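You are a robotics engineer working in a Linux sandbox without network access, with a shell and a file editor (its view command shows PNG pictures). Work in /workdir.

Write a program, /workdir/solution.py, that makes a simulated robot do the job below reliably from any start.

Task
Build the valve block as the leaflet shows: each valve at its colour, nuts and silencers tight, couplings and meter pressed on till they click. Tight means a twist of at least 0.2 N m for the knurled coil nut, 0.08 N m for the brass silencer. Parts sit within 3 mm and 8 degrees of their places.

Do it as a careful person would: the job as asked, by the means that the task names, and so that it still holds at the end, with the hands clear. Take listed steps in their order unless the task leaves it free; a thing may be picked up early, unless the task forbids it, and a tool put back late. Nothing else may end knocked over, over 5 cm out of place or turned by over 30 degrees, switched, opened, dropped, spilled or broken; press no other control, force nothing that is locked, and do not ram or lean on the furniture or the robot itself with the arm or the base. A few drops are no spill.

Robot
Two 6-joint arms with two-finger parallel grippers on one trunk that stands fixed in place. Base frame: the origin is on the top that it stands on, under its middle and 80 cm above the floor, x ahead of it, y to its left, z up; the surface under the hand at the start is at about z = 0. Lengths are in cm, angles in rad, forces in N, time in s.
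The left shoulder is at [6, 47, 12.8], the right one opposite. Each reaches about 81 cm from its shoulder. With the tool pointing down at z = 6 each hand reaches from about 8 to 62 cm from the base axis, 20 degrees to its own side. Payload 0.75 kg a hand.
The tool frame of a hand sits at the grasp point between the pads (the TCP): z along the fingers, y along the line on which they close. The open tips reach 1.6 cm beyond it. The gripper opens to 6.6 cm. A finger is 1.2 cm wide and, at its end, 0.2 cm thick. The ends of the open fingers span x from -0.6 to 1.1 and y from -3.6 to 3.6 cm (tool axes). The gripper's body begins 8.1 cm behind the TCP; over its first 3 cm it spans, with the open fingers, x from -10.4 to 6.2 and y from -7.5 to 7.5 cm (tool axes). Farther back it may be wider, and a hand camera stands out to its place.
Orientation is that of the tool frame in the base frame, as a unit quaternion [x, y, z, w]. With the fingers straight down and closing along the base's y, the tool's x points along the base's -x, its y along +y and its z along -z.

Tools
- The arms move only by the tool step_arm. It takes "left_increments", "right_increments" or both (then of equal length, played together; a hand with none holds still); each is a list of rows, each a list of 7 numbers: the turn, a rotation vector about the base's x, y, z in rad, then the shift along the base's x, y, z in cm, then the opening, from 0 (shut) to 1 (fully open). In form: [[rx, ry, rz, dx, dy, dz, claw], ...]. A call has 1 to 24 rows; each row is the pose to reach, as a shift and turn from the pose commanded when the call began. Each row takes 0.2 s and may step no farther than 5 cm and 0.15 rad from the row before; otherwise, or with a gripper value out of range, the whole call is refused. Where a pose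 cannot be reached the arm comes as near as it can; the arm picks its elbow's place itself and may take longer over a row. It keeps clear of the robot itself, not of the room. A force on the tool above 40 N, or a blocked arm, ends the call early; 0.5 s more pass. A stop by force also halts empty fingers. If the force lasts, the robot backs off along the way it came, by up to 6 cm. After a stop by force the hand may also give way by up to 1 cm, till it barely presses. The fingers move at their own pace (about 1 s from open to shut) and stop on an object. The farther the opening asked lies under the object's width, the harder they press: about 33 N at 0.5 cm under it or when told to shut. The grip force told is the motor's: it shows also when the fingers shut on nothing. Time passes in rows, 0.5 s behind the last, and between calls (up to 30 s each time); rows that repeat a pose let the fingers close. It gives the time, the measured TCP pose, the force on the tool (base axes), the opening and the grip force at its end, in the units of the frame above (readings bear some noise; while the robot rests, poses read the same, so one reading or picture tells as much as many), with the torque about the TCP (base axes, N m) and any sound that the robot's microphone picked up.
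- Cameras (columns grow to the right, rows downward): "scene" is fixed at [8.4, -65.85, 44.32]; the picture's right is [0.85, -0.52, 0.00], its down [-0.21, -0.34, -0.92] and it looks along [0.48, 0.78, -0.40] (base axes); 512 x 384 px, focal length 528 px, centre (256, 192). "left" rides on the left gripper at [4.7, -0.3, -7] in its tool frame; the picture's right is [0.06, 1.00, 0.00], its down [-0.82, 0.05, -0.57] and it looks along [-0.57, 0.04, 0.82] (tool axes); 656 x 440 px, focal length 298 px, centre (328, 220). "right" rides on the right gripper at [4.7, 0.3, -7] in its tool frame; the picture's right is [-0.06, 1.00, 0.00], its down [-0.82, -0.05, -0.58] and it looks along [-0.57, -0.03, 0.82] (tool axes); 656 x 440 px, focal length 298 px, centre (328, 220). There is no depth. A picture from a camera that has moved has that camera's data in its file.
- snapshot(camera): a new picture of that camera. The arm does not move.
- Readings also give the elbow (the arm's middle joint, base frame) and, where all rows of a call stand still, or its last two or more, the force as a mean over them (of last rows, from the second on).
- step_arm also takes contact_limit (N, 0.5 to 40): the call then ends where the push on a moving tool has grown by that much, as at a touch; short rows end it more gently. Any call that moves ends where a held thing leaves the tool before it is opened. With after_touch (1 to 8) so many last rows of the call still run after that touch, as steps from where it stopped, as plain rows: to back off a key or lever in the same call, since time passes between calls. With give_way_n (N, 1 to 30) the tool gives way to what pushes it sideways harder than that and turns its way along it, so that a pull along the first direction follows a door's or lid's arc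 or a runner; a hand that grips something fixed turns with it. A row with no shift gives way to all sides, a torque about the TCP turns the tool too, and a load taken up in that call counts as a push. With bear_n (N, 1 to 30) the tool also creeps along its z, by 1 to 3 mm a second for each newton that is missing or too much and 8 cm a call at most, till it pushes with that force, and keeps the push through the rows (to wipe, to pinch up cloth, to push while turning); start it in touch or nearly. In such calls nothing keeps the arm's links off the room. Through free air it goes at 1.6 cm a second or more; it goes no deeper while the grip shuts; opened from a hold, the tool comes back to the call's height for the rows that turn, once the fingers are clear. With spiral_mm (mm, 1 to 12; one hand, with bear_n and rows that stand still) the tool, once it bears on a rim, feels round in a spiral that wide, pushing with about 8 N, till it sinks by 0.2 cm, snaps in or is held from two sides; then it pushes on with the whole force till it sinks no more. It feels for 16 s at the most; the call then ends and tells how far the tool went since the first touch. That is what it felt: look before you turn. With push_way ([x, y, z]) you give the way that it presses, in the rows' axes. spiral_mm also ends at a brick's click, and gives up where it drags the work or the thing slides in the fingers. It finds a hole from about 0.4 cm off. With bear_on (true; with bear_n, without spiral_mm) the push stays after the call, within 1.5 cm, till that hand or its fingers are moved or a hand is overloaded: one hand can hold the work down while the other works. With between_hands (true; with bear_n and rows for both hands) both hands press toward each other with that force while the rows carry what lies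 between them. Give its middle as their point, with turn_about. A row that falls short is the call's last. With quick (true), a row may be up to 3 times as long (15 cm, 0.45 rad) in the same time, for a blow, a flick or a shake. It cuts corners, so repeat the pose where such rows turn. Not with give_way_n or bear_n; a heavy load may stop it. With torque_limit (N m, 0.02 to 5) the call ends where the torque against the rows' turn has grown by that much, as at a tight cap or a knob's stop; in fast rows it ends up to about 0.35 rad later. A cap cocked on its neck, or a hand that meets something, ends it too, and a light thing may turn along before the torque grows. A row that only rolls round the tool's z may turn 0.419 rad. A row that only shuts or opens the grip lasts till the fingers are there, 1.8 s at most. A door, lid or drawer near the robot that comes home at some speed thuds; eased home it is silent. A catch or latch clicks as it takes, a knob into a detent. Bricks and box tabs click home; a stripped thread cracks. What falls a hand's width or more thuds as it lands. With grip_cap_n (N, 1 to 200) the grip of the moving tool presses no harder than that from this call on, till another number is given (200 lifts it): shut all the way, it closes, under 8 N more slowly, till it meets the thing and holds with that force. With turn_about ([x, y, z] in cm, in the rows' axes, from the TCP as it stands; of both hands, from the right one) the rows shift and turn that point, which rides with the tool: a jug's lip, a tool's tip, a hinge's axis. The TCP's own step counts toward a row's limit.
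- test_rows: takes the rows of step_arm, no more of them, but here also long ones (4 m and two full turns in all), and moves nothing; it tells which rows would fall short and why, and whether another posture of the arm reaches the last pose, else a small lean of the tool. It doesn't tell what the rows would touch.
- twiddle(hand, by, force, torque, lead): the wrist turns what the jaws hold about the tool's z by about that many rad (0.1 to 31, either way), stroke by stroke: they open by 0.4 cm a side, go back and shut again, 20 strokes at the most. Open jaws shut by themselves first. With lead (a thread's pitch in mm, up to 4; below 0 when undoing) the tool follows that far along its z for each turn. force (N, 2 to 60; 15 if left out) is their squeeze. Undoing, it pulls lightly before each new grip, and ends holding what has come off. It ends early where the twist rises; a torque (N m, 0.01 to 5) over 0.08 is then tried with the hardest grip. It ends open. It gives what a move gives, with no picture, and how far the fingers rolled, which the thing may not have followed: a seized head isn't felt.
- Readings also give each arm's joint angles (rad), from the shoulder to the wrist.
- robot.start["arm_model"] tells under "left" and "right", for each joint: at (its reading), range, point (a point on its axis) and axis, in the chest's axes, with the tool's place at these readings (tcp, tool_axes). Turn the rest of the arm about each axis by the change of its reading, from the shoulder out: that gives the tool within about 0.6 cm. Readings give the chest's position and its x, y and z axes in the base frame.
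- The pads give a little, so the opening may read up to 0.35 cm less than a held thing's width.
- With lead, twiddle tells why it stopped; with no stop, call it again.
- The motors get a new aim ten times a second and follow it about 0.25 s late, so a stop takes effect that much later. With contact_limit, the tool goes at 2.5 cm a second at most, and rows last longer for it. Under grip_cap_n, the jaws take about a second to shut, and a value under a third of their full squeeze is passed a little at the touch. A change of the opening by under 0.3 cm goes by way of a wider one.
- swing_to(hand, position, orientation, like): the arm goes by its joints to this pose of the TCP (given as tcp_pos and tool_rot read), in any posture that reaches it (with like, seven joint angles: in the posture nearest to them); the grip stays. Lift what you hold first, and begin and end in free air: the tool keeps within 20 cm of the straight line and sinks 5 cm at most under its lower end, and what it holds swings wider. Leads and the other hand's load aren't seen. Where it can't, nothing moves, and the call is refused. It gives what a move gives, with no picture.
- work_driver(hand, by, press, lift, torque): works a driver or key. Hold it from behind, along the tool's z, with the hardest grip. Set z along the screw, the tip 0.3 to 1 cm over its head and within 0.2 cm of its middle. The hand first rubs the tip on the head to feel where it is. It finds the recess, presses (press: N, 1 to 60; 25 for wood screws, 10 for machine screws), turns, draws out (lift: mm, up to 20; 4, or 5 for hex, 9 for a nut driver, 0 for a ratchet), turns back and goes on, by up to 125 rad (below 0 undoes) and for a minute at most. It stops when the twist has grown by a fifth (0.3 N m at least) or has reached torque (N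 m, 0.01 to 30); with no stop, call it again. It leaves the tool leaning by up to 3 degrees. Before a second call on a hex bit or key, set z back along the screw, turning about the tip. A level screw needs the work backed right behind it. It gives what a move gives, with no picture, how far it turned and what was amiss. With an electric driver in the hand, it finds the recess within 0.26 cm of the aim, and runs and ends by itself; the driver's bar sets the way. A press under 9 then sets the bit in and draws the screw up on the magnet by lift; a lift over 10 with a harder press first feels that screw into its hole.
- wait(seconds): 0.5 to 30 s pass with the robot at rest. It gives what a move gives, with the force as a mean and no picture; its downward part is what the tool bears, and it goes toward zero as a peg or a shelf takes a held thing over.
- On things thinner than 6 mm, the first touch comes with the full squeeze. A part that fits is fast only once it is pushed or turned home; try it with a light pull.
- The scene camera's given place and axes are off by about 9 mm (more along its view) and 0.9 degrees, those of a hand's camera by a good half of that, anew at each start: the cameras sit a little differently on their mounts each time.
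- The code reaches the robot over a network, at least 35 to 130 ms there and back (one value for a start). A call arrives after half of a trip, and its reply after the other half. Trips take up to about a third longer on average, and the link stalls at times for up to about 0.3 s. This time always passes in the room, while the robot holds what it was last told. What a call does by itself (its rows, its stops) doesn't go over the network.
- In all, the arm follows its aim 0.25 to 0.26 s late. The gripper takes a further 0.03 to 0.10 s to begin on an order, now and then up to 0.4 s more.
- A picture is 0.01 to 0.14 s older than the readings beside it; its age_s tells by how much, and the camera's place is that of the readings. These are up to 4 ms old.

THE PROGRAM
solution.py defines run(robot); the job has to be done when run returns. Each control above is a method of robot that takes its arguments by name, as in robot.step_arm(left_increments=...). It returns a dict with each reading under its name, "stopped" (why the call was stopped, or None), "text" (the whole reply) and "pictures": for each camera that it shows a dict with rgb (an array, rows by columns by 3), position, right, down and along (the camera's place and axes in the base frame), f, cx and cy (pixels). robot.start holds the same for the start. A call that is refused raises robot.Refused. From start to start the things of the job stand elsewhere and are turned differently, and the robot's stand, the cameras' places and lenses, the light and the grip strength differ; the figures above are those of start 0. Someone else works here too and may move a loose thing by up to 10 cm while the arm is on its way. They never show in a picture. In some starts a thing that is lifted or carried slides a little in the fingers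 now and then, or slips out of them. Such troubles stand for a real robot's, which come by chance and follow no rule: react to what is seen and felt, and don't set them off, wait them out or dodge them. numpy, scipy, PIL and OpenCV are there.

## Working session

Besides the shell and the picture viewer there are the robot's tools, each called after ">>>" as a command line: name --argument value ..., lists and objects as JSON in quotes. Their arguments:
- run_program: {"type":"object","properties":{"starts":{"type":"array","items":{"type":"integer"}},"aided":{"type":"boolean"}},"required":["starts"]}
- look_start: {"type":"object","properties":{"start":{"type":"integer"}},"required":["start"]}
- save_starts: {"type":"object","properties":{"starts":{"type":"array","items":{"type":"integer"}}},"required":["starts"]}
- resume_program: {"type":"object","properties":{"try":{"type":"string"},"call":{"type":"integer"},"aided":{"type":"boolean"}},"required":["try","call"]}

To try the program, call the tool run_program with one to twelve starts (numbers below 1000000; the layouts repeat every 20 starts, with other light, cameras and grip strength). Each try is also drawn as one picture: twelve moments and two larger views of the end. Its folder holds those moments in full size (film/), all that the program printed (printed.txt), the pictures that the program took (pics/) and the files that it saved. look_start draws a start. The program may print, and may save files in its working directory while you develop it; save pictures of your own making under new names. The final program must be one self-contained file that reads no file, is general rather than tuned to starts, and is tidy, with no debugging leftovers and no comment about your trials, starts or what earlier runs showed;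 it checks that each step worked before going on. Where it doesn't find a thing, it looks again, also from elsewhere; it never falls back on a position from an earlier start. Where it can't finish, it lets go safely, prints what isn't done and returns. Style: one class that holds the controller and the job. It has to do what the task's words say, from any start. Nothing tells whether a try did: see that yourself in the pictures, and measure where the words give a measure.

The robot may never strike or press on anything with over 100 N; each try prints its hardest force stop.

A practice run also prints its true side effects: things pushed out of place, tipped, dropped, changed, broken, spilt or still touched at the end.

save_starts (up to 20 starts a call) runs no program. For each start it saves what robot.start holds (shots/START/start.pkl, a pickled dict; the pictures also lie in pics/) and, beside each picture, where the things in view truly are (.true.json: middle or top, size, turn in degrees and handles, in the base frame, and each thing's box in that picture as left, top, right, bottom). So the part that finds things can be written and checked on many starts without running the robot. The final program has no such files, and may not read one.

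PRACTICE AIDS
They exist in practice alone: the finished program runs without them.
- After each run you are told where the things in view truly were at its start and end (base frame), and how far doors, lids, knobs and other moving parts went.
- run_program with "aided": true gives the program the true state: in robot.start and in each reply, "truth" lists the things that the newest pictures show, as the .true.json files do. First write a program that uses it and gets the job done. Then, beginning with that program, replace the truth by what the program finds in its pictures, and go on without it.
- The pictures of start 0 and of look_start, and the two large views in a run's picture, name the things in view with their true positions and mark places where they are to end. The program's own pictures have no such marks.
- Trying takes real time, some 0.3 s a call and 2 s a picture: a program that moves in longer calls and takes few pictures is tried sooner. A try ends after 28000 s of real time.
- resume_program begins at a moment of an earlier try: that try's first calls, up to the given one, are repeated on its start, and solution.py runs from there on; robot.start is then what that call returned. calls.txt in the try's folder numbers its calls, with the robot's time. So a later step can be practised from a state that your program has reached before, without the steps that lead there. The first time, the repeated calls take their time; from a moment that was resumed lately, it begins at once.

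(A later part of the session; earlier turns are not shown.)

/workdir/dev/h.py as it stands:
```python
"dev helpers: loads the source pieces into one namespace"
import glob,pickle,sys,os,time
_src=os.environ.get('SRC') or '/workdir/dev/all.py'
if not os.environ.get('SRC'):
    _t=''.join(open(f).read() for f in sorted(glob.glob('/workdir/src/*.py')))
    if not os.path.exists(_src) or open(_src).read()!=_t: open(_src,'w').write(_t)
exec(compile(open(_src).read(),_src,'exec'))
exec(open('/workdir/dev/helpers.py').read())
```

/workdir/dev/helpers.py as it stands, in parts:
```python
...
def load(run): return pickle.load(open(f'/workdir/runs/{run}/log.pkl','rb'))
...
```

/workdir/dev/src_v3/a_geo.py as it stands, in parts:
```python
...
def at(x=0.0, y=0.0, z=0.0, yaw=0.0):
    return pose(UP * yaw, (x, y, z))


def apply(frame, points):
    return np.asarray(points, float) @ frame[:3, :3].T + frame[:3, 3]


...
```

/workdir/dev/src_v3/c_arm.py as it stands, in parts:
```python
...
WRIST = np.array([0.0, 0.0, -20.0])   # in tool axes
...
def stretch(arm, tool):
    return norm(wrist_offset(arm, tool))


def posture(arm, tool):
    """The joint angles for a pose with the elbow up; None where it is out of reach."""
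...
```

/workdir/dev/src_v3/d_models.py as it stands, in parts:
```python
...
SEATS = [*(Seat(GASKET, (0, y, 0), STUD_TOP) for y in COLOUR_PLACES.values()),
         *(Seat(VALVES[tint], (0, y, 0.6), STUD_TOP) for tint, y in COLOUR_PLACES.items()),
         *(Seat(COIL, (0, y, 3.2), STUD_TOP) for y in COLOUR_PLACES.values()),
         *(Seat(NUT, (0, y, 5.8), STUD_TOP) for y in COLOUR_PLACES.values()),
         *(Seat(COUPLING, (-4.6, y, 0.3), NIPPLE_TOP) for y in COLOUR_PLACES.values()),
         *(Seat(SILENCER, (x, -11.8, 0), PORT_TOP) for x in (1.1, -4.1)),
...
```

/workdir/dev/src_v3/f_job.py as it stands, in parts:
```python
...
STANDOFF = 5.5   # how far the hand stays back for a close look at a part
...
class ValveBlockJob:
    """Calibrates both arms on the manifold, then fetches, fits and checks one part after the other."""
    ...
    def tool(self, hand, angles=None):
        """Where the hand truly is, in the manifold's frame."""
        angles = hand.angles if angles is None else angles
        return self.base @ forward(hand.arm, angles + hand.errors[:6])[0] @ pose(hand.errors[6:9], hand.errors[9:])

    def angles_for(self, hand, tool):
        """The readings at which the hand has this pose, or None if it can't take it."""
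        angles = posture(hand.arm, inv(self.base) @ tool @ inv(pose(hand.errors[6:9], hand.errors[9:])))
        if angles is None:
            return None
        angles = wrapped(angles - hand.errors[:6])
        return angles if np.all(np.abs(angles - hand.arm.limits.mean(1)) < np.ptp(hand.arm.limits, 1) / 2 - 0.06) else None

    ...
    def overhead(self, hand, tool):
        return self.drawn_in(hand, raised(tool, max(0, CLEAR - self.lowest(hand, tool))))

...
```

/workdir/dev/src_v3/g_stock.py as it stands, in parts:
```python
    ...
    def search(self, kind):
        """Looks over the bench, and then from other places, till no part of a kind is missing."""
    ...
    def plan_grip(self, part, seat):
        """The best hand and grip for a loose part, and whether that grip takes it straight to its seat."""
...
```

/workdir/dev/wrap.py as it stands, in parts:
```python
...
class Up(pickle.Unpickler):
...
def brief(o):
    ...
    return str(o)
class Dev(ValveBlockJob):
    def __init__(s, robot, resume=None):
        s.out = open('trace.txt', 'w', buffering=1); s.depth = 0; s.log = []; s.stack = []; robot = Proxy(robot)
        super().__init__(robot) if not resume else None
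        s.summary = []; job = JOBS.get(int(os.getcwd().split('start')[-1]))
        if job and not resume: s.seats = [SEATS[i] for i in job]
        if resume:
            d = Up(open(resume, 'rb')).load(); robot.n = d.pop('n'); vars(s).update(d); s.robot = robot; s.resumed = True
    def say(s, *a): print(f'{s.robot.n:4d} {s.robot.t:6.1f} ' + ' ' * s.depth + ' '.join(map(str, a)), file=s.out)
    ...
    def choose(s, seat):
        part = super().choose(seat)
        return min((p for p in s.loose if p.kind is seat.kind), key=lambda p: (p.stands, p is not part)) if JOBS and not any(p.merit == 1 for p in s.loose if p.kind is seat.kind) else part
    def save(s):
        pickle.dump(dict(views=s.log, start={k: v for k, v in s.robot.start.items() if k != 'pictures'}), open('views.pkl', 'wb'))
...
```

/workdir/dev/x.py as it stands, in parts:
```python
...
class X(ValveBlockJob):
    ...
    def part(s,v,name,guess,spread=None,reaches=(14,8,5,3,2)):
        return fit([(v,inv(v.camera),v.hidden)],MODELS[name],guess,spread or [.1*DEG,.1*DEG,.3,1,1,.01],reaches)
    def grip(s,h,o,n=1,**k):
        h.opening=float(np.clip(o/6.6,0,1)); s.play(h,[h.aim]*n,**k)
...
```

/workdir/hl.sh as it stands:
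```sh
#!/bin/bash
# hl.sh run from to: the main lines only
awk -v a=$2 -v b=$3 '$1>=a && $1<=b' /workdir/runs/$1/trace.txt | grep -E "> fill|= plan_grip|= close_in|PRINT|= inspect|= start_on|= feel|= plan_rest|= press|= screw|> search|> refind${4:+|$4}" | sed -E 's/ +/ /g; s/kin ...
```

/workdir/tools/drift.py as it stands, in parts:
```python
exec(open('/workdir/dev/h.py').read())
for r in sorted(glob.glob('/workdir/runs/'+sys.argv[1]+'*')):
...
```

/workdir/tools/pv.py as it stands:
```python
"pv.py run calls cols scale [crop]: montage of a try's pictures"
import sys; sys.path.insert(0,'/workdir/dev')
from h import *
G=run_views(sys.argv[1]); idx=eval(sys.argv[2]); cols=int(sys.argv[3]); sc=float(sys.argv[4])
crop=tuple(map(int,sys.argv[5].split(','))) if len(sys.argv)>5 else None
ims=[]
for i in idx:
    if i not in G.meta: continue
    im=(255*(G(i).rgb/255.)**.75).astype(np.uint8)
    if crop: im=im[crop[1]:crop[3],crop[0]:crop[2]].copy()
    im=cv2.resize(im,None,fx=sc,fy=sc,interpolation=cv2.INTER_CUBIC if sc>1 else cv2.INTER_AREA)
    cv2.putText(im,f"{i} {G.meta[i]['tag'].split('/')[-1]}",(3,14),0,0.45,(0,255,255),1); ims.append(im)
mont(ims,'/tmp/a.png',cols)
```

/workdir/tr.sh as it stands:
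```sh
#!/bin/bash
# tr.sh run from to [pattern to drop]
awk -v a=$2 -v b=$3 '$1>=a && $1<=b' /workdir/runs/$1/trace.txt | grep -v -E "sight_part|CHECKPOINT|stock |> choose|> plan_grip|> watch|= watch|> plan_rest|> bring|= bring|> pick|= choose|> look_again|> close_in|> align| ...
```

```bash
cd /workdir; ./tr.sh 018_start300 700 705 "note|regrip|wind_back|let_go" | cut -c1-150; echo; ./tr.sh 018_start312 560 587 "note|regrip|wind_back|let_go|! [bp]" | cut -c1-150; echo; ./tr.sh 018_start313 697 702 "note|regrip|wind_back|let_go" | cut -c1-150; echo; ./tr.sh 018_start315 781 785 "note|regrip|wind_back|let_go" | cut -c1-150
```

```text
 701 949.4 step r 1 <-0.14 -6.73 7.95 y-130 t0.1> F [8.1, 12.4, 1.1] Mz 0.03 w 2.44 q6 -2.86/-2.87 
 701 949.4 = close_in {kind=nut pose=<0.27 -0.00 2.06 y-130 t0.0> width=2.44} 
 702 953.0 step r 24 {'torque_limit': 0.15000000000000002} <1.21 -7.45 8.53 y113 t2.3> F [-6.1, -8.8, -3.0] Mz -0.01 w 0.0 q6 -0.84/-0.84 row 12 : the
 702 953.0 ! screw_home Setback('it slipped out of the fingers')
 702 953.0 PRINT nut: it slipped out of the fingers
 703 954.8 step r 3 <1.20 -7.46 8.55 y113 t2.3> F [-7.2, -9.0, -2.9] Mz 0.0 w 1.52 q6 -0.84/-0.84 
 704 955.8 step r 2 <1.20 -7.44 8.99 y113 t2.0> F [3.9, 4.6, -3.1] Mz -0.02 w 1.52 q6 -0.84/-0.84 
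 704 955.8 > return_to nut@(0, -6.0, 5.8)
 704 955.8 ! return_to Setback('no hand reaches the seat')
 704 955.8 PRINT nut: no hand reaches the seat
 705 957.2 step r 3 <1.29 -7.49 9.05 y113 t1.8> F [3.2, 4.6, -2.6] Mz 0.03 w 3.0 q6 -0.84/-0.84 

 561 786.0 step l 5 <-0.91 38.80 17.98 y7 t0.8> F [-5.1, 2.8, -1.4] Mz -0.02 w 6.6 q6 0.56/0.52 
 563 787.7 step l 4 <9.34 38.01 18.21 y7 t11.5> F [-6.1, 3.9, -3.1] Mz -0.02 w 6.6 q6 0.52/0.49 
 565 789.6 step l 6 <8.53 19.65 17.94 y6 t14.9> F [-5.6, 8.0, -4.2] Mz -0.09 w 6.6 q6 0.93/0.90 
 567 791.1 step l 4 <-0.12 16.60 17.83 y7 t1.3> F [4.2, -5.3, -2.8] Mz 0.04 w 6.6 q6 1.03/1.00 
 569 792.7 step l 4 <-9.94 14.35 18.71 y7 t0.5> F [3.0, -12.2, 3.8] Mz -0.01 w 6.6 q6 1.26/1.23 
 570 792.7 > park left
 571 795.4 step l 9 <-10.77 43.39 20.97 y6 t1.5> F [4.0, -2.5, 1.5] Mz 0.0 w 6.6 q6 0.53/0.50 
 572 796.9 step r 5 <-4.91 -22.43 18.15 y7 t1.2> F [-3.4, -5.2, -3.7] Mz 0.0 w 6.6 q6 0.91/0.91 
 574 798.6 step r 5 <6.42 -24.71 17.93 y7 t0.4> F [-6.0, -3.2, -2.6] Mz -0.03 w 6.6 q6 0.52/0.51 
 576 800.1 step r 4 <16.46 -21.77 17.92 y7 t11.5> F [-6.4, -3.4, -2.5] Mz -0.07 w 6.6 q6 0.48/0.48 
 578 802.0 step r 6 <11.46 -4.04 17.64 y7 t15.2> F [-6.8, -9.2, -6.0] Mz 0.08 w 6.6 q6 0.88/0.89 
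 580 803.5 step r 4 <2.15 -3.23 17.84 y6 t1.3> F [1.5, 3.1, -3.3] Mz 0.02 w 6.6 q6 0.99/0.99 
 582 805.0 step r 4 <-8.06 -3.49 18.88 y6 t0.3> F [4.5, 11.3, 4.6] Mz 0.0 w 6.6 q6 1.21/1.22 
 583 805.0 = plan_grip {cost=3.61 hand=right grip=<-0.12 0.00 1.99 y-1 t10.0> direct=False width=2.60 opening=4.60} 
 583 805.0 PRINT nut: the hand can't take the pose
 584 817.1 step r 3 <-8.18 -3.55 19.00 y6 t0.3> F [2.6, 4.9, 0.4] Mz 0.02 w 6.6 q6 1.21/1.22 
 585 819.3 step r 8 <-8.20 -3.41 24.35 y6 t0.2> F [-3.5, -10.3, -7.3] Mz -0.01 w 6.6 q6 1.22/1.22 
 585 819.3 = plan_grip {cost=3.61 hand=right grip=<-0.12 0.00 1.99 y-1 t10.0> direct=False width=2.60 opening=4.60} 
 585 819.3 PRINT nut: the hand can't take the pose
 586 820.5 step r 3 <-8.19 -3.40 24.35 y6 t0.1> F [-2.5, -9.1, -6.4] Mz -0.02 w 6.6 q6 1.22/1.22 
 587 822.9 step r 9 <-8.12 -2.98 29.74 y6 t0.4> F [-4.0, -10.5, -10.6] Mz 0.04 w 6.6 q6 1.21/1.22 
 587 822.9 = plan_grip {cost=3.61 hand=right grip=<-0.12 0.00 1.99 y-1 t10.0> direct=False width=2.60 opening=4.60} 
 587 822.9 PRINT nut: the hand can't take the pose

 697 1013.7 step r 4 <16.97 -23.59 -0.89 y13 t40.0> F [-6.5, -2.8, 1.7] Mz -0.24 w 4.55 q6 1.42/1.47 
 699 1014.7 step r 1 <17.70 -23.47 -0.96 y13 t40.6> F [-6.5, -2.4, 2.0] Mz -0.05 w 4.55 q6 1.44/1.46 
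 701 1016.1 step r 1 <17.86 -23.40 -0.90 y13 t40.8> F [-0.8, 0.3, 1.6] Mz -0.22 w 2.46 q6 1.45/1.46 
 701 1016.1 = close_in {kind=nut pose=<-0.65 -0.00 1.72 y-180 t50.0> width=2.46} 
 702 1018.4 step r 8 <17.84 -23.44 3.40 y13 t40.8> F [-0.1, 0.0, -6.5] Mz 0.16 w 2.46 q6 1.11/1.12 
 702 1018.4 = pick (right, False) [6.9s]
 702 1018.4 > put_down right nut@(0, -6.0, 5.8)
 702 1018.4 = plan_rest <9.53 -24.21 -2.20 y-165 t14.0> 
 702 1018.4 ! put_down Setback("the hand can't take the pose")
 702 1018.4 ! bring Setback("the hand can't take the pose")
 702 1018.4 PRINT nut: the hand can't take the pose
 702 1018.4 > put_down right nut@(0, -6.0, 5.8)
 702 1018.4 = plan_rest <9.53 -24.21 -2.20 y-165 t14.0> 
 702 1018.4 ! put_down Setback("the hand can't take the pose")

 781 1083.6 step l 1 <-9.70 -3.96 -0.16 y-15 t0.2> F [-3.7, 6.8, 0.1] Mz -0.06 w 2.5 q6 0.48/0.49 
 781 1083.6 = close_in {kind=nut pose=<0.05 0.00 1.88 y-15 t0.0> width=2.50} 
 782 1085.4 step l 6 <-9.61 -4.10 3.90 y-15 t0.4> F [1.6, -1.6, -4.3] Mz -0.01 w 2.5 q6 0.48/0.49 
 782 1085.4 = pick (left, True) 
 782 1085.4 > start_on_peg left nut@(0, 0.0, 5.8)
 783 1087.3 step l 7 <-0.72 0.78 11.32 y0 t0.8> F [-9.4, 14.3, -4.8] Mz 0.03 w 2.5 q6 0.56/0.58 
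 784 1087.3 held <0.05 -0.00 2.12 y-15 t0.0> part at <-0.65 0.71 9.19 y15 t0.8> drift [ 0.1 -0.05 -0.01] TRUE [38.0, 2.6, 14.5] y-20.0 t1 foot 9.20
 785 1088.6 step l 2 <-1.74 1.38 9.57 y0 t1.6> F [12.0, -17.7, 2.6] Mz -0.01 w 2.5 q6 0.56/0.57 
 785 1088.6 ! start_on_peg Setback("the hand can't take the pose")
 785 1088.6 ! bring Setback("the hand can't take the pose")
 785 1088.6 PRINT nut: the hand can't take the pose
 785 1088.6 > put_down left nut@(0, 0.0, 5.8)
 785 1088.6 = plan_rest <-17.81 17.02 -2.22 y-0 t0.0> 
```

```bash
cd /workdir; cat > dev/ck.py <<'EOF'
"loads a checkpoint into a job without a robot"
exec(open('/workdir/dev/h.py').read())
_w=open('/workdir/dev/wrap.py').read(); exec(_w[:_w.index('class Dev(')])
def job(run,c):
    d=Up(open(f'/workdir/runs/{run}/c{c}.pkl','rb')).load(); J=ValveBlockJob.__new__(ValveBlockJob); vars(J).update(d); J.failed_grips=[]; return J
EOF
cat > /tmp/t.py <<'EOF'
exec(open('/workdir/dev/ck.py').read())
J=job('018_start312',11); h=J.hands[1]
print(h.arm.limits, stretch(h.arm,h.arm.tool), norm(h.arm.points[2]-h.arm.points[1]), norm(apply(h.arm.tool,WRIST)-h.arm.points[2]))
for p in J.loose: print(p.kind.name, brief(J.base@p.place))
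seat=SEATS[11]; part=J.choose(seat); plan=J.plan_grip(part,seat); print(brief(plan.grip),plan.hand.name)
t=J.base@part.place@plan.grip@at(z=-STANDOFF); print(brief(t), J.angles_for(plan.hand,t)); o=J.overhead(plan.hand,t); print(brief(o),J.angles_for(plan.hand,o), posture(h.arm,inv(J.base)@o))
EOF
python /tmp/t.py
```

```text
[[-3.05  3.05]
 [-1.82  1.22]
 [ 0.03  3.11]
 [-3.05  3.05]
 [-1.83  2.2 ]
 [-3.05  3.05]] 49.874609823492285 30.591374601348008 30.003820171698685
coupling <7.48 -25.82 -2.23 y-1 t0.0>
coupling <5.51 -20.27 -2.23 y1 t0.0>
nut <16.53 -12.18 -3.13 y5 t0.0>
meter <1.23 20.23 -2.23 y-0 t0.0>
silencer <-7.19 -22.14 -2.23 y37 t0.0>
silencer <1.85 -16.56 -2.23 y17 t0.0>
coupling <6.70 -8.75 -2.02 y6 t16.7>
nut <16.88 -24.47 -2.48 y8 t48.7>Traceback (most recent call last):
  File "/tmp/t.py", line 5, in <module>
    seat=SEATS[11]; part=J.choose(seat); plan=J.plan_grip(part,seat); print(brief(plan.grip),plan.hand.name)
                         ~~~~~~~~^^^^^^
  File "/workdir/dev/all.py", line 1110, in choose
    self.search(seat.kind)
    ~~~~~~~~~~~^^^^^^^^^^^
  File "/workdir/dev/all.py", line 1098, in search
    views += self.survey(hand, stations)
             ~~~~~~~~~~~^^^^^^^^^^^^^^^^
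  File "/workdir/dev/all.py", line 981, in survey
    self.travel(hand, self.drawn_in(hand, self.base @ pointing((x, y * hand.side, 23), 0, pitch * DEG)))
    ~~~~~~~~~~~^^^^^^^^^^^^^^^^^^^^^^^^^^^^^^^^^^^^^^^^^^^^^^^^^^^^^^^^^^^^^^^^^^^^^^^^^^^^^^^^^^^^^^^^^
  File "/workdir/dev/all.py", line 858, in travel
    self.cross_to(hand, tool)
    ~~~~~~~~~~~~~^^^^^^^^^^^^
  File "/workdir/dev/all.py", line 871, in cross_to
    if not self.move(hand, *distinct, goals[-1]):
           ~~~~~~~~~^^^^^^^^^^^^^^^^^^^^^^^^^^^^
  File "/workdir/dev/all.py", line 800, in move
    return self.play(hand, aims, **options)
           ~~~~~~~~~^^^^^^^^^^^^^^^^^^^^^^^
  File "/workdir/dev/all.py", line 775, in play
    if not self.step(hand, [twist(start, forward(hand.arm, aim)[0]) for aim in part], **options):
           ~~~~~~~~~^^^^^^^^^^^^^^^^^^^^^^^^^^^^^^^^^^^^^^^^^^^^^^^^^^^^^^^^^^^^^^^^^^^^^^^^^^^^
  File "/workdir/dev/all.py", line 758, in step
    self.reply = self.robot.step_arm(**{hand.name + "_increments": rows}, **options)
                 ^^^^^^^^^^
AttributeError: 'ValveBlockJob' object has no attribute 'robot'
```

```bash
cd /workdir; cat > /tmp/t.py <<'EOF'
exec(open('/workdir/dev/ck.py').read())
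J=job('018_start312',11); h=J.hands[1]
seat=SEATS[11]; part=J.loose[2]; plan=J.plan_grip(part,seat); print(brief(plan.grip),plan.hand.name)
t=J.base@part.place@plan.grip@at(z=-STANDOFF); print(brief(t), J.angles_for(plan.hand,t),stretch(h.arm,inv(J.base)@t)); o=J.overhead(plan.hand,t); print(brief(o),J.angles_for(plan.hand,o), posture(h.arm,inv(J.base)@o),stretch(h.arm,inv(J.base)@o))
print(brief(J.tool(h)), J.angles_for(h,J.overhead(h,J.tool(h))))
EOF
python /tmp/t.py; awk '$1>=583 && $1<=584' runs/018_start312/trace.txt | grep -v "sight_part\|stock" | cut -c1-140 | head -14
```

```text
<0.05 0.00 2.00 y0 t0.0> right
<16.58 -12.18 4.37 y5 t0.0> [ 0.63  0.39  1.51 -0.04  1.28  0.62] 48.010339780891414
<16.58 -12.18 10.33 y5 t0.0> [ 0.63  0.34  1.38 -0.04  1.46  0.62] [ 0.63  0.34  1.38 -0.    1.43  0.65] 50.33949357272864
<-9.06 -7.03 36.56 y6 t9.8> [ 1.25  0.14  0.74 -0.05  2.12  1.21]
 583  805.0     = choose {kind=nut place=<41.48 -32.75 2.12 y1 t48.8> level=-3.10 stands=False merit=0.54} [11.2s]
 583  805.0    > plan_grip {kind=nut place=<41.48 -32.75 2.12 y1 t48.8> level=-3.10 stands=False merit=0.54} nut@(0, -6.0, 5.8)
 583  805.0     = plan_grip {cost=3.61 hand=right grip=<-0.12 0.00 1.99 y-1 t10.0> direct=False width=2.60 opening=4.60} 
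 583  805.0    ! pick Setback("the hand can't take the pose")
 583  805.0   ! bring Setback("the hand can't take the pose")
 583  805.0  PRINT nut: the hand can't take the pose
 583  805.0  > let_go nut@(0, -6.0, 5.8) False
 583  805.0   > release right
 584  817.1    step r 3  <-8.18 -3.55 19.00 y6 t0.3> F [2.6, 4.9, 0.4] Mz 0.02 w 6.6 q6 1.21/1.22  
```

```bash
cd /workdir; ./tr.sh 018_start303 950 971 "regrip|wind_back|let_go|= feel|> feel" | sed -E 's/held <[^>]*> part at/P/; s/drift \[[^]]*\]//; s/ q6 [^ ]*//' | cut -c1-150; echo; ./tr.sh 018_start306 1040 1062 "regrip|wind_back|let_go" | sed -E 's/held <[^>]*> part at/P/; s/drift \[[^]]*\]//; s/ q6 [^ ]*//'| cut -c1-150
```

```text
 950 1418.9 step l 1 <-8.77 -9.44 0.17 y-16 t0.2> F [2.1, -3.6, -3.7] Mz -0.01 w 3.6 
 951 1419.7 step l 1 <-8.68 -9.46 0.24 y-16 t0.2> F [0.4, 0.1, -5.0] Mz 0.04 w 3.6 
 952 1419.7 note close 0.89 <-8.96 -9.34 -2.20 y-7 t1.7>
 953 1421.2 step l 1 <-8.68 -9.50 0.32 y-17 t0.1> F [0.1, -1.0, -0.4] Mz 0.0 w 1.42 
 953 1421.2 = close_in {kind=coupling pose=<0.36 0.00 2.48 y-15 t0.0> width=1.42} 
 954 1423.0 step l 6 <-8.64 -9.46 4.49 y-16 t0.4> F [0.8, -2.3, -6.1] Mz -0.01 w 1.42 
 954 1423.0 = pick (left, True) 
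 954 1423.0 > start_on_peg left coupling@(-4.6, 6.0, 0.3)
 955 1425.7 step l 9 <-3.91 5.99 11.81 y0 t0.6> F [9.1, -10.3, 1.8] Mz 0.0 w 1.42 
 956 1425.7 P <-4.17 5.98 9.27 y15 t0.5>  TRUE [37.1, 13.8, 15.1] y-43.0 t1 foot 9.20
 957 1427.5 step l 4 <-4.29 6.10 5.97 y0 t0.4> F [1.6, -0.1, 3.3] Mz 0.02 w 1.42 
 958 1428.8 step l 3 <-4.46 6.08 4.30 y0 t0.2> F [1.9, -0.6, 3.8] Mz -0.01 w 1.42 
 959 1429.6 step l 1 <-4.47 6.09 4.07 y0 t0.4> F [-3.6, 2.8, 1.8] Mz -0.03 w 1.42 
 960 1430.5 step l 1 <-4.42 6.10 4.00 y0 t0.5> F [-4.7, 5.0, -0.1] Mz 0.0 w 1.42 
 961 1431.4 step l 1 <-4.32 5.98 4.14 y-0 t0.2> F [0.2, 0.5, -5.4] Mz -0.03 w 1.42 
 962 1431.4 P <-4.57 5.98 1.73 y15 t0.1>  TRUE [36.7, 14.0, 7.5] y-43.0 t2 foot 1.70
 963 1433.2 step l 4 <-3.90 5.79 3.89 y0 t1.0> F [3.2, -1.8, 12.2] Mz -0.03 w 1.42 
 964 1448.8 step l 2 {'bear_n': 6, 'spiral_mm': 4} <-4.00 6.05 3.10 y1 t1.4> F [0.8, -0.4, 2.1] Mz -0.06 w 1.39 row 2 : it sank and bears again, or is
 965 1448.8 P <-4.53 6.01 0.94 y16 t14.1>  TRUE [36.9, 13.9, 6.7] y-45.0 t20 foot 0.60
 965 1448.8 = start_on_peg True 
 965 1448.8 > press_home left coupling@(-4.6, 6.0, 0.3)
 966 1451.5 step l 8 {'bear_n': 10} <-3.73 6.03 2.97 y1 t2.2> F [-0.4, 3.5, 12.8] Mz -0.05 w 1.42 
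 967 1453.7 step l 8 {'bear_n': 13} <-3.64 6.04 2.92 y1 t2.5> F [-3.0, 3.1, 13.5] Mz -0.1 w 1.42 
 968 1456.0 step l 8 {'bear_n': 16} <-3.50 6.01 2.82 y1 t2.9> F [-1.4, 2.9, 18.4] Mz -0.01 w 1.39 
 968 1456.0 = press_home False 
 969 1458.3 step l 3 <-3.48 5.99 2.90 y1 t2.9> F [0.2, 0.0, 1.8] Mz 0.03 w 2.87 
 970 1460.6 step l 8 <-3.80 6.03 6.35 y1 t0.7> F [2.1, -0.9, -5.4] Mz 0.02 w 2.87 
 970 1460.6 > inspect left coupling@(-4.6, 6.0, 0.3)
 971 1460.6 note inspect 0.18 <-4.60 6.00 0.50 y0 t0.0>
 971 1460.6 PRINT coupling: it isn't to be seen on its peg

1040 1498.8 step r 1 <-4.21 6.04 4.26 y-0 t3.5> F [1.7, 3.3, -3.0] Mz 0.0 w 1.48 
1041 1498.8 P <-4.57 6.07 1.78 y-15 t0.4>  TRUE [21.2, -14.1, 7.4] y-105.0 t3 foot 1.60
1041 1498.8 > feel_for_peg right coupling@(-4.6, 6.0, 0.3) <-4.60 6.00 1.82 y-15 t0.0> 4
1042 1500.3 step r 4 <-4.03 6.16 3.84 y0 t2.4> F [-0.3, 0.8, 11.4] Mz -0.07 w 1.48 
1043 1517.1 step r 2 {'bear_n': 6, 'spiral_mm': 4} <-4.34 5.96 3.35 y0 t1.9> F [5.2, 8.3, 6.8] Mz -0.02 w 1.48 ['the right tool went since the first t
1044 1517.1 P <-4.58 5.95 0.84 y-15 t1.2>  TRUE [21.1, -14.2, 6.6] y-96.0 t3 foot 0.70
1045 1518.2 step r 1 <-4.44 5.94 3.25 y-0 t2.7> F [-0.2, -1.9, 7.1] Mz 0.0 w 1.47 
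1045 1518.2 = feel_for_peg True 
1045 1518.2 = start_on_peg True [1.0s]
1045 1518.2 > press_home right coupling@(-4.6, 6.0, 0.3)
1046 1520.4 step r 8 {'bear_n': 10} <-4.65 6.03 2.94 y-0 t3.2> F [-0.1, 0.2, 11.4] Mz 0.04 w 1.46 
1047 1522.5 step r 8 {'bear_n': 13} <-4.83 6.18 2.56 y0 t3.4> F [0.2, -0.7, 15.0] Mz 0.02 w 1.45 
1048 1524.7 step r 8 {'bear_n': 16} <-4.82 6.24 2.47 y1 t3.1> F [-0.9, 0.4, 16.6] Mz 0.07 w 1.46 
1048 1524.7 = press_home False 
1049 1526.2 step r 3 <-4.98 5.98 1.72 y0 t4.0> F [0.6, 1.0, 4.2] Mz 0.01 w 2.96 
1050 1528.4 step r 8 <-5.31 5.67 5.92 y-0 t5.5> F [0.9, 1.2, -5.7] Mz -0.01 w 2.96 
1050 1528.4 > inspect right coupling@(-4.6, 6.0, 0.3)
1051 1528.4 note inspect 0.78 <-4.60 6.00 0.60 y0 t0.0>
1051 1528.4 = inspect <-4.60 6.00 0.60 y0 t0.0> 
1051 1528.4 PRINT coupling: it isn't home
1052 1530.8 step r 3 <-5.42 5.66 5.89 y0 t5.5> F [0.7, 1.2, 0.9] Mz 0.04 w 4.46 
1053 1533.0 step r 8 <-5.42 5.56 11.53 y-1 t5.5> F [-0.2, 1.8, -4.9] Mz 0.03 w 4.46 
1053 1533.0 > return_to coupling@(-4.6, 6.0, 0.3)
1054 1534.1 step r 2 <-4.10 6.03 10.64 y-0 t0.3> F [3.9, 7.9, 0.5] Mz 0.0 w 2.96 
1056 1535.1 step r 1 <-4.31 5.98 10.32 y-0 t0.3> F [3.2, 7.8, 0.8] Mz 0.03 w 2.96 
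1056 1535.1 > inspect right coupling@(-4.6, 6.0, 0.3)
1057 1535.1 note inspect 0.74 <-4.60 6.00 0.69 y0 t0.0>
1057 1535.1 = inspect <-4.60 6.00 0.69 y0 t0.0> 
1057 1535.1 = return_to (right, <-4.60 6.00 0.69 y0 t0.0>) 
1058 1536.7 step r 4 <-4.23 5.99 5.39 y-0 t0.5> F [-0.2, 0.7, 2.8] Mz 0.01 w 2.96 
1059 1537.9 step r 3 <-4.40 6.07 3.02 y0 t0.0> F [0.6, 0.2, 3.1] Mz 0.01 w 2.96 
1060 1538.7 step r 1 <-4.45 5.88 3.00 y-0 t0.4> F [1.6, 3.6, -3.9] Mz 0.06 w 2.96 
1061 1539.5 step r 1 <-4.41 5.88 3.11 y-0 t0.1> F [1.1, 1.5, -5.4] Mz -0.03 w 2.96 
1062 1540.2 step r 1 <-4.35 5.84 3.17 y-0 t0.0> F [-2.8, -4.7, -0.9] Mz 0.01 w 2.96 
```

```bash
cd /workdir; cat > tools/feel.py <<'EOF'
import re,glob,sys,numpy as np
pat=re.compile(r'step (.) (\d+) (\{.*?\})? ?<(\S+) (\S+) (\S+) y(\S+) t(\S+)> F \[(\S+), (\S+), (\S+)\]')
rows={}
for r in sorted(glob.glob('/workdir/runs/'+sys.argv[1]+'*')):
    L=open(r+'/trace.txt').read().split('\n'); last=None; P=None
    for i,l in enumerate(L):
        m=pat.search(l)
        if m: last=np.array([float(m[k]) for k in (4,5,6)])
        m=re.search(r'part at <(\S+) (\S+) (\S+) ',l)
        if m: P=np.array([float(m[k]) for k in (1,2,3)])
        if '> feel_for_peg' in l:
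            kind=l.split()[5][:4]; kind=kind if kind[:3] not in('blu','red','yel') else 'valv'; g=re.search(r'<(\S+) (\S+) (\S+) ',l); G=np.array([float(g[k]) for k in (1,2,3)])
            m=pat.search(L[i+1]); 
            if not m: continue
            d=np.array([float(m[k]) for k in (4,5,6)])-last; j=i+1; sp=False
            while 'feel_for_peg' not in L[j] and j<len(L)-1: sp|='spiral' in L[j]; j+=1
            rows.setdefault(kind,[]).append((np.hypot(*(P-G)[:2]),np.hypot(*d[:2]),d[2],float(m[11]),sp,'True' in L[j],r[-3:]+':'+l.split()[0]))
for k,v in rows.items():
    a=np.array([x[:6] for x in v],float); print(k,len(v),'err %.2f sway med %.2f max %.2f dz %.2f'%(a[:,0].mean(),np.median(a[:,1]),a[:,1].max(),a[:,2].mean()),'spiral',int(a[:,4].sum()),'ok',int(a[:,5].sum()))
    print('   ',*[f"{x[6]}(e{x[0]:.2f} s{x[1]:.2f} z{x[2]:.1f} F{x[3]:.0f}{'' if x[5] else ' NO'})" for x in v if x[4] or not x[5]][:14])
EOF
python tools/feel.py 018; for r in runs/018_*; do awk -v r=${r##*start} '/> press_home/{on=1; s=r":"$1" "substr($6,1,3)} on&&/ step /{match($0,/bear_n.: [0-9]+/); f=substr($0,RSTART+9,RLENGTH-9); match($0,/<[^>]*>/); split(substr($0,RSTART+1,RLENGTH-2),p," "); s=s" "f":"p[3]p[5]} on&&/= press_home/{print s,$5; on=0}' $r/trace.txt; done | paste - - | cut -c1-170
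```

```text
gask 36 err 0.07 sway med 0.09 max 0.29 dz -0.95 spiral 7 ok 36
    300:104(e0.11 s0.29 z-0.5 F8) 306:159(e0.05 s0.07 z-0.5 F2) 306:256(e0.07 s0.11 z-0.3 F3) 310:118(e0.09 s0.09 z-0.3 F10) 310:231(e0.07 s0.01 z-0.3 F16) 312:105(e0.06 s0.11 z-0.6 F3) 313:236(e0.04 s0.06 z-0.6 F3)
valv 36 err 0.07 sway med 0.09 max 0.37 dz -0.94 spiral 4 ok 36
    300:197(e0.09 s0.37 z-0.3 F8) 311:405(e0.10 s0.28 z-0.2 F16) 312:218(e0.08 s0.09 z-0.3 F18) 319:224(e0.04 s0.27 z-0.2 F17)
coil 36 err 0.07 sway med 0.10 max 0.39 dz -0.87 spiral 7 ok 36
    300:326(e0.10 s0.23 z-0.6 F2) 303:216(e0.06 s0.39 z-0.5 F12) 306:412(e0.04 s0.08 z0.0 F8) 308:325(e0.06 s0.27 z-0.2 F15) 312:286(e0.05 s0.15 z-0.3 F5) 312:332(e0.04 s0.15 z-0.3 F16) 315:280(e0.04 s0.24 z-0.5 F7)
nut@ 35 err 0.07 sway med 0.11 max 0.44 dz -0.66 spiral 11 ok 34
    300:585(e0.14 s0.07 z-0.1 F9) 302:539(e0.05 s0.08 z-0.3 F6) 303:348(e0.01 s0.40 z-0.2 F12) 305:526(e0.02 s0.02 z-0.0 F10) 305:676(e0.06 s0.21 z-0.3 F10 NO) 305:687(e0.11 s0.11 z-0.3 F13) 306:826(e0.11 s0.13 z-0.6 F13) 308:370(e0.04 s0.44 z-0.5 F12) 308:809(e0.06 s0.21 z-0.3 F15) 313:768(e0.06 s0.14 z-0.5 F14) 315:365(e0.05 s0.16 z-0.6 F13)
coup 26 err 0.07 sway med 0.11 max 0.68 dz -0.78 spiral 10 ok 25
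    302:1041(e0.04 s0.10 z-0.2 F16) 303:962(e0.04 s0.46 z-0.2 F12) 306:1041(e0.08 s0.22 z-0.4 F11) 308:1122(e0.12 s0.24 z-0.6 F13) 310:1181(e0.07 s0.68 z-0.4 F10 NO) 310:1190(e0.08 s0.34 z-0.6 F14) 312:640(e0.04 s0.06 z-0.5 F4) 313:1270(e0.09 s0.41 z-0.6 F14) 315:1022(e0.13 s0.14 z-0.7 F8) 315:1048(e0.05 s0.12 z-0.5 F4)
sile 13 err 0.07 sway med 0.10 max 0.56 dz -0.72 spiral 4 ok 13
    302:1111(e0.05 s0.04 z-0.6 F17) 302:1306(e0.06 s0.32 z-0.3 F19) 308:1293(e0.04 s0.08 z-0.4 F21) 312:713(e0.04 s0.28 z-0.3 F19)
mete 1 err 0.11 sway med 0.41 max 0.41 dz -0.47 spiral 1 ok 1
    311:1296(e0.11 s0.41 z-0.5 F13)
300:1017 cou 10:2.79t0.5 True	302:1045 cou 10:2.93t0.7 True
302:1067 cou 10:2.99t0.2 13:2.62t0.3 True	302:1091 cou 10:3.17t0.4 13:2.81t0.5 True
303:965 cou 10:2.97t2.2 13:2.92t2.5 16:2.82t2.9 False	306:1045 cou 10:2.94t3.2 13:2.56t3.4 16:2.47t3.1 False
306:1065 cou 10:3.07t0.4 True	306:1084 cou 10:3.14t0.0 13:2.75t0.3 True
306:1112 cou 10:3.31t0.2 13:2.94t0.3 True	308:1126 cou 10:2.93t0.3 True
308:1147 cou 10:3.09t0.4 13:2.70t0.4 True	308:1192 cou 10:3.29t0.3 13:2.91t0.3 True
310:1132 cou 10:3.00t0.2 13:2.61t0.2 True	310:1155 cou 10:3.11t3.6 13:2.79t3.8 True
310:1193 cou 10:3.16t4.2 13:3.14t4.5 16:3.11t4.7 False	310:1223 cou 10:2.90t1.5 13:2.83t1.8 16:2.80t2.1 False
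310:1243 cou 10:2.63t1.0 True	311:1299 met True
312:643 cou 10:3.02t1.7 True	312:663 cou 10:3.17t0.4 13:2.77t0.6 True
312:690 cou 10:3.08t0.3 13:2.77t0.4 True	313:1248 cou 10:3.28t0.9 13:2.85t1.0 True
313:1273 cou 10:2.92t1.4 13:2.91t1.4 16:2.66t1.3 False	315:1026 cou 10:2.87t0.5 True
315:1051 cou 10:2.91t1.6 True	315:1086 cou 10:3.17t0.1 13:2.83t0.2 True
319:1038 cou 10:3.28t0.1 13:2.88t0.2 True	319:1057 cou 10:3.04t0.2 13:2.64t0.3 True
319:1084 cou 10:3.33t0.3 13:2.93t0.5 True	
```

```bash
cd /workdir; ./hl.sh 018_start312 954 1030 | cut -c1-130 | head -24; F='s/held <[^>]*> part at/P/; s/drift \[[^]]*\]//; s/ q6 [^ ]*//'; echo; ./tr.sh 018_start308 1246 1262 "regrip|wind_back|let_go|> insp" | sed -E "$F" | cut -c1-130; python tools/pv.py 018_start308 "[1251,1257]" 2 1 0,0,656,440; cp /tmp/a.png /tmp/b.png;  python tools/pv.py 018_start310 "[1314,1369]" 2 1 0,0,656,440; python -c "
from PIL import Image
a,b=Image.open('/tmp/b.png'),Image.open('/tmp/a.png'); c=Image.new('RGB',(a.width,a.height+b.height)); c.paste(a,(0,0)); c.paste(b,(0,a.height)); c.save('/tmp/a.png')"
```

```text
 954 1358.6 PRINT silencer: it slipped out of the fingers
 956 1362.2 PRINT silencer fitted
 956 1362.2 > fill silencer@(-4.1, -11.8, 0)
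 956 1362.2 > search silencer
 981 1384.4 = plan_grip {cost=0.29 right grip=<0.04 -0.04 2.75 y-45 t0.0> direct=True w1.60} 
 984 1390.6 = plan_grip {cost=0.36 right grip=<0.04 -0.03 2.75 y-30 t0.0> direct=True w1.60} 
 989 1396.2 = close_in {silencer pose=<-0.03 -0.00 2.81 y-32 t0.0> w1.43} 
 992 1400.0 = start_on_peg False 
 992 1400.0 = plan_rest <6.44 -22.58 -2.18 y47 t0.0> 
 998 1410.0 = plan_grip {cost=0.38 right grip=<0.04 -0.03 2.75 y-30 t0.0> direct=True w1.60} 
1000 1412.3 = plan_grip {cost=0.04 right grip=<0.04 -0.03 2.75 y-30 t0.0> direct=True w1.60} 
1004 1417.1 = close_in {silencer pose=<-0.01 -0.00 2.69 y-32 t0.0> w1.55} 
1007 1421.7 = start_on_peg False 
1007 1421.7 = plan_rest <5.67 -21.24 -2.22 y47 t0.0> 
1014 1433.2 = plan_grip {cost=0.39 right grip=<0.04 -0.03 2.75 y-30 t0.0> direct=True w1.60} 
1016 1435.8 = plan_grip {cost=0.07 right grip=<0.04 -0.03 2.75 y-30 t0.0> direct=True w1.60} 
1023 1442.5 = close_in {silencer pose=<-0.01 -0.00 2.66 y-34 t0.0> w1.45} 
1026 1446.9 = start_on_peg False 
1026 1446.9 = plan_rest <7.45 -22.34 -2.19 y48 t0.1> 

1246 1756.8 step r 6 <1.12 -11.92 2.71 y-38 t0.4> F [-1.0, -0.7, 0.1] Mz 0.15 w 1.41 
1247 1758.7 step r 6 <1.11 -11.92 2.72 y-42 t0.5> F [-1.0, -1.9, -0.2] Mz 0.14 w 1.41 
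1248 1760.5 step r 6 <1.10 -11.93 2.72 y-45 t0.5> F [-1.7, -2.6, 0.7] Mz 0.2 w 1.41 
1248 1760.5 = tighten True 
1248 1760.5 = screw_home True 
1249 1762.4 step r 3 <1.10 -11.79 2.72 y-46 t0.7> F [2.3, 2.3, 1.2] Mz -0.02 w 2.91 
1250 1764.6 step r 8 <1.12 -11.89 8.02 y-46 t0.5> F [0.8, 0.7, -6.6] Mz 0.0 w 2.91 
1251 1764.6 note inspect 0.24 <1.10 -11.80 -0.17 y0 t0.0>
1251 1764.6 PRINT silencer: it isn't to be seen on its peg
1252 1766.8 step r 3 <1.13 -11.86 8.18 y-46 t0.7> F [0.8, 1.2, -4.4] Mz -0.02 w 4.41 
1253 1769.0 step r 8 <1.15 -11.79 13.59 y-46 t0.6> F [0.5, 0.7, -5.8] Mz -0.03 w 4.41 
1253 1769.0 > return_to silencer@(1.1, -11.8, 0)
1254 1771.4 step r 8 <1.23 -11.54 10.60 y-0 t0.8> F [1.5, 1.1, 3.2] Mz -0.05 w 3.0 
1256 1772.5 step r 1 <1.21 -11.85 10.19 y0 t0.3> F [6.9, 7.9, 1.5] Mz -0.02 w 3.0 
1257 1772.5 note inspect 0.61 <1.10 -11.80 0.27 y-0 t0.0>
1257 1772.5 = inspect <1.10 -11.80 0.27 y-0 t0.0> 
1257 1772.5 = return_to (right, <1.10 -11.80 0.27 y-0 t0.0>) 
1257 1772.5 = fill True [4.6s]
1257 1772.5 PRINT silencer fitted
1257 1772.5 > fill silencer@(-4.1, -11.8, 0)
1257 1772.5 = plan_grip {cost=0.93 hand=right grip=<0.01 -0.05 2.75 y-75 t0.0> direct=True width=1.60 opening=3.60} 
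1258 1775.4 step r 9 <4.15 -13.53 5.31 y-28 t0.6> F [1.0, 0.6, 4.3] Mz 0.04 w 3.6 
1259 1775.4 = plan_grip {cost=0.47 hand=right grip=<0.05 -0.01 2.75 y-15 t0.0> direct=True width=1.60 opening=3.60} 
1260 1777.4 step r 3 <4.20 -13.67 2.97 y-25 t0.2> F [-0.2, 1.7, 4.6] Mz 0.05 w 3.6 
1261 1778.8 step r 4 <4.21 -13.68 0.41 y-25 t0.2> F [0.8, 1.3, 4.0] Mz -0.03 w 3.6 
1262 1778.8 note close 0.25 <4.45 -13.55 -2.14 y-9 t7.5>
1262 1778.8 ! close_in Setback("it isn't between the fingers")
1262 1778.8 ! pick Setback("it isn't between the fingers")
1262 1778.8 ! bring Setback("it isn't between the fingers")
1262 1778.8 PRINT silencer: it isn't between the fingers
```

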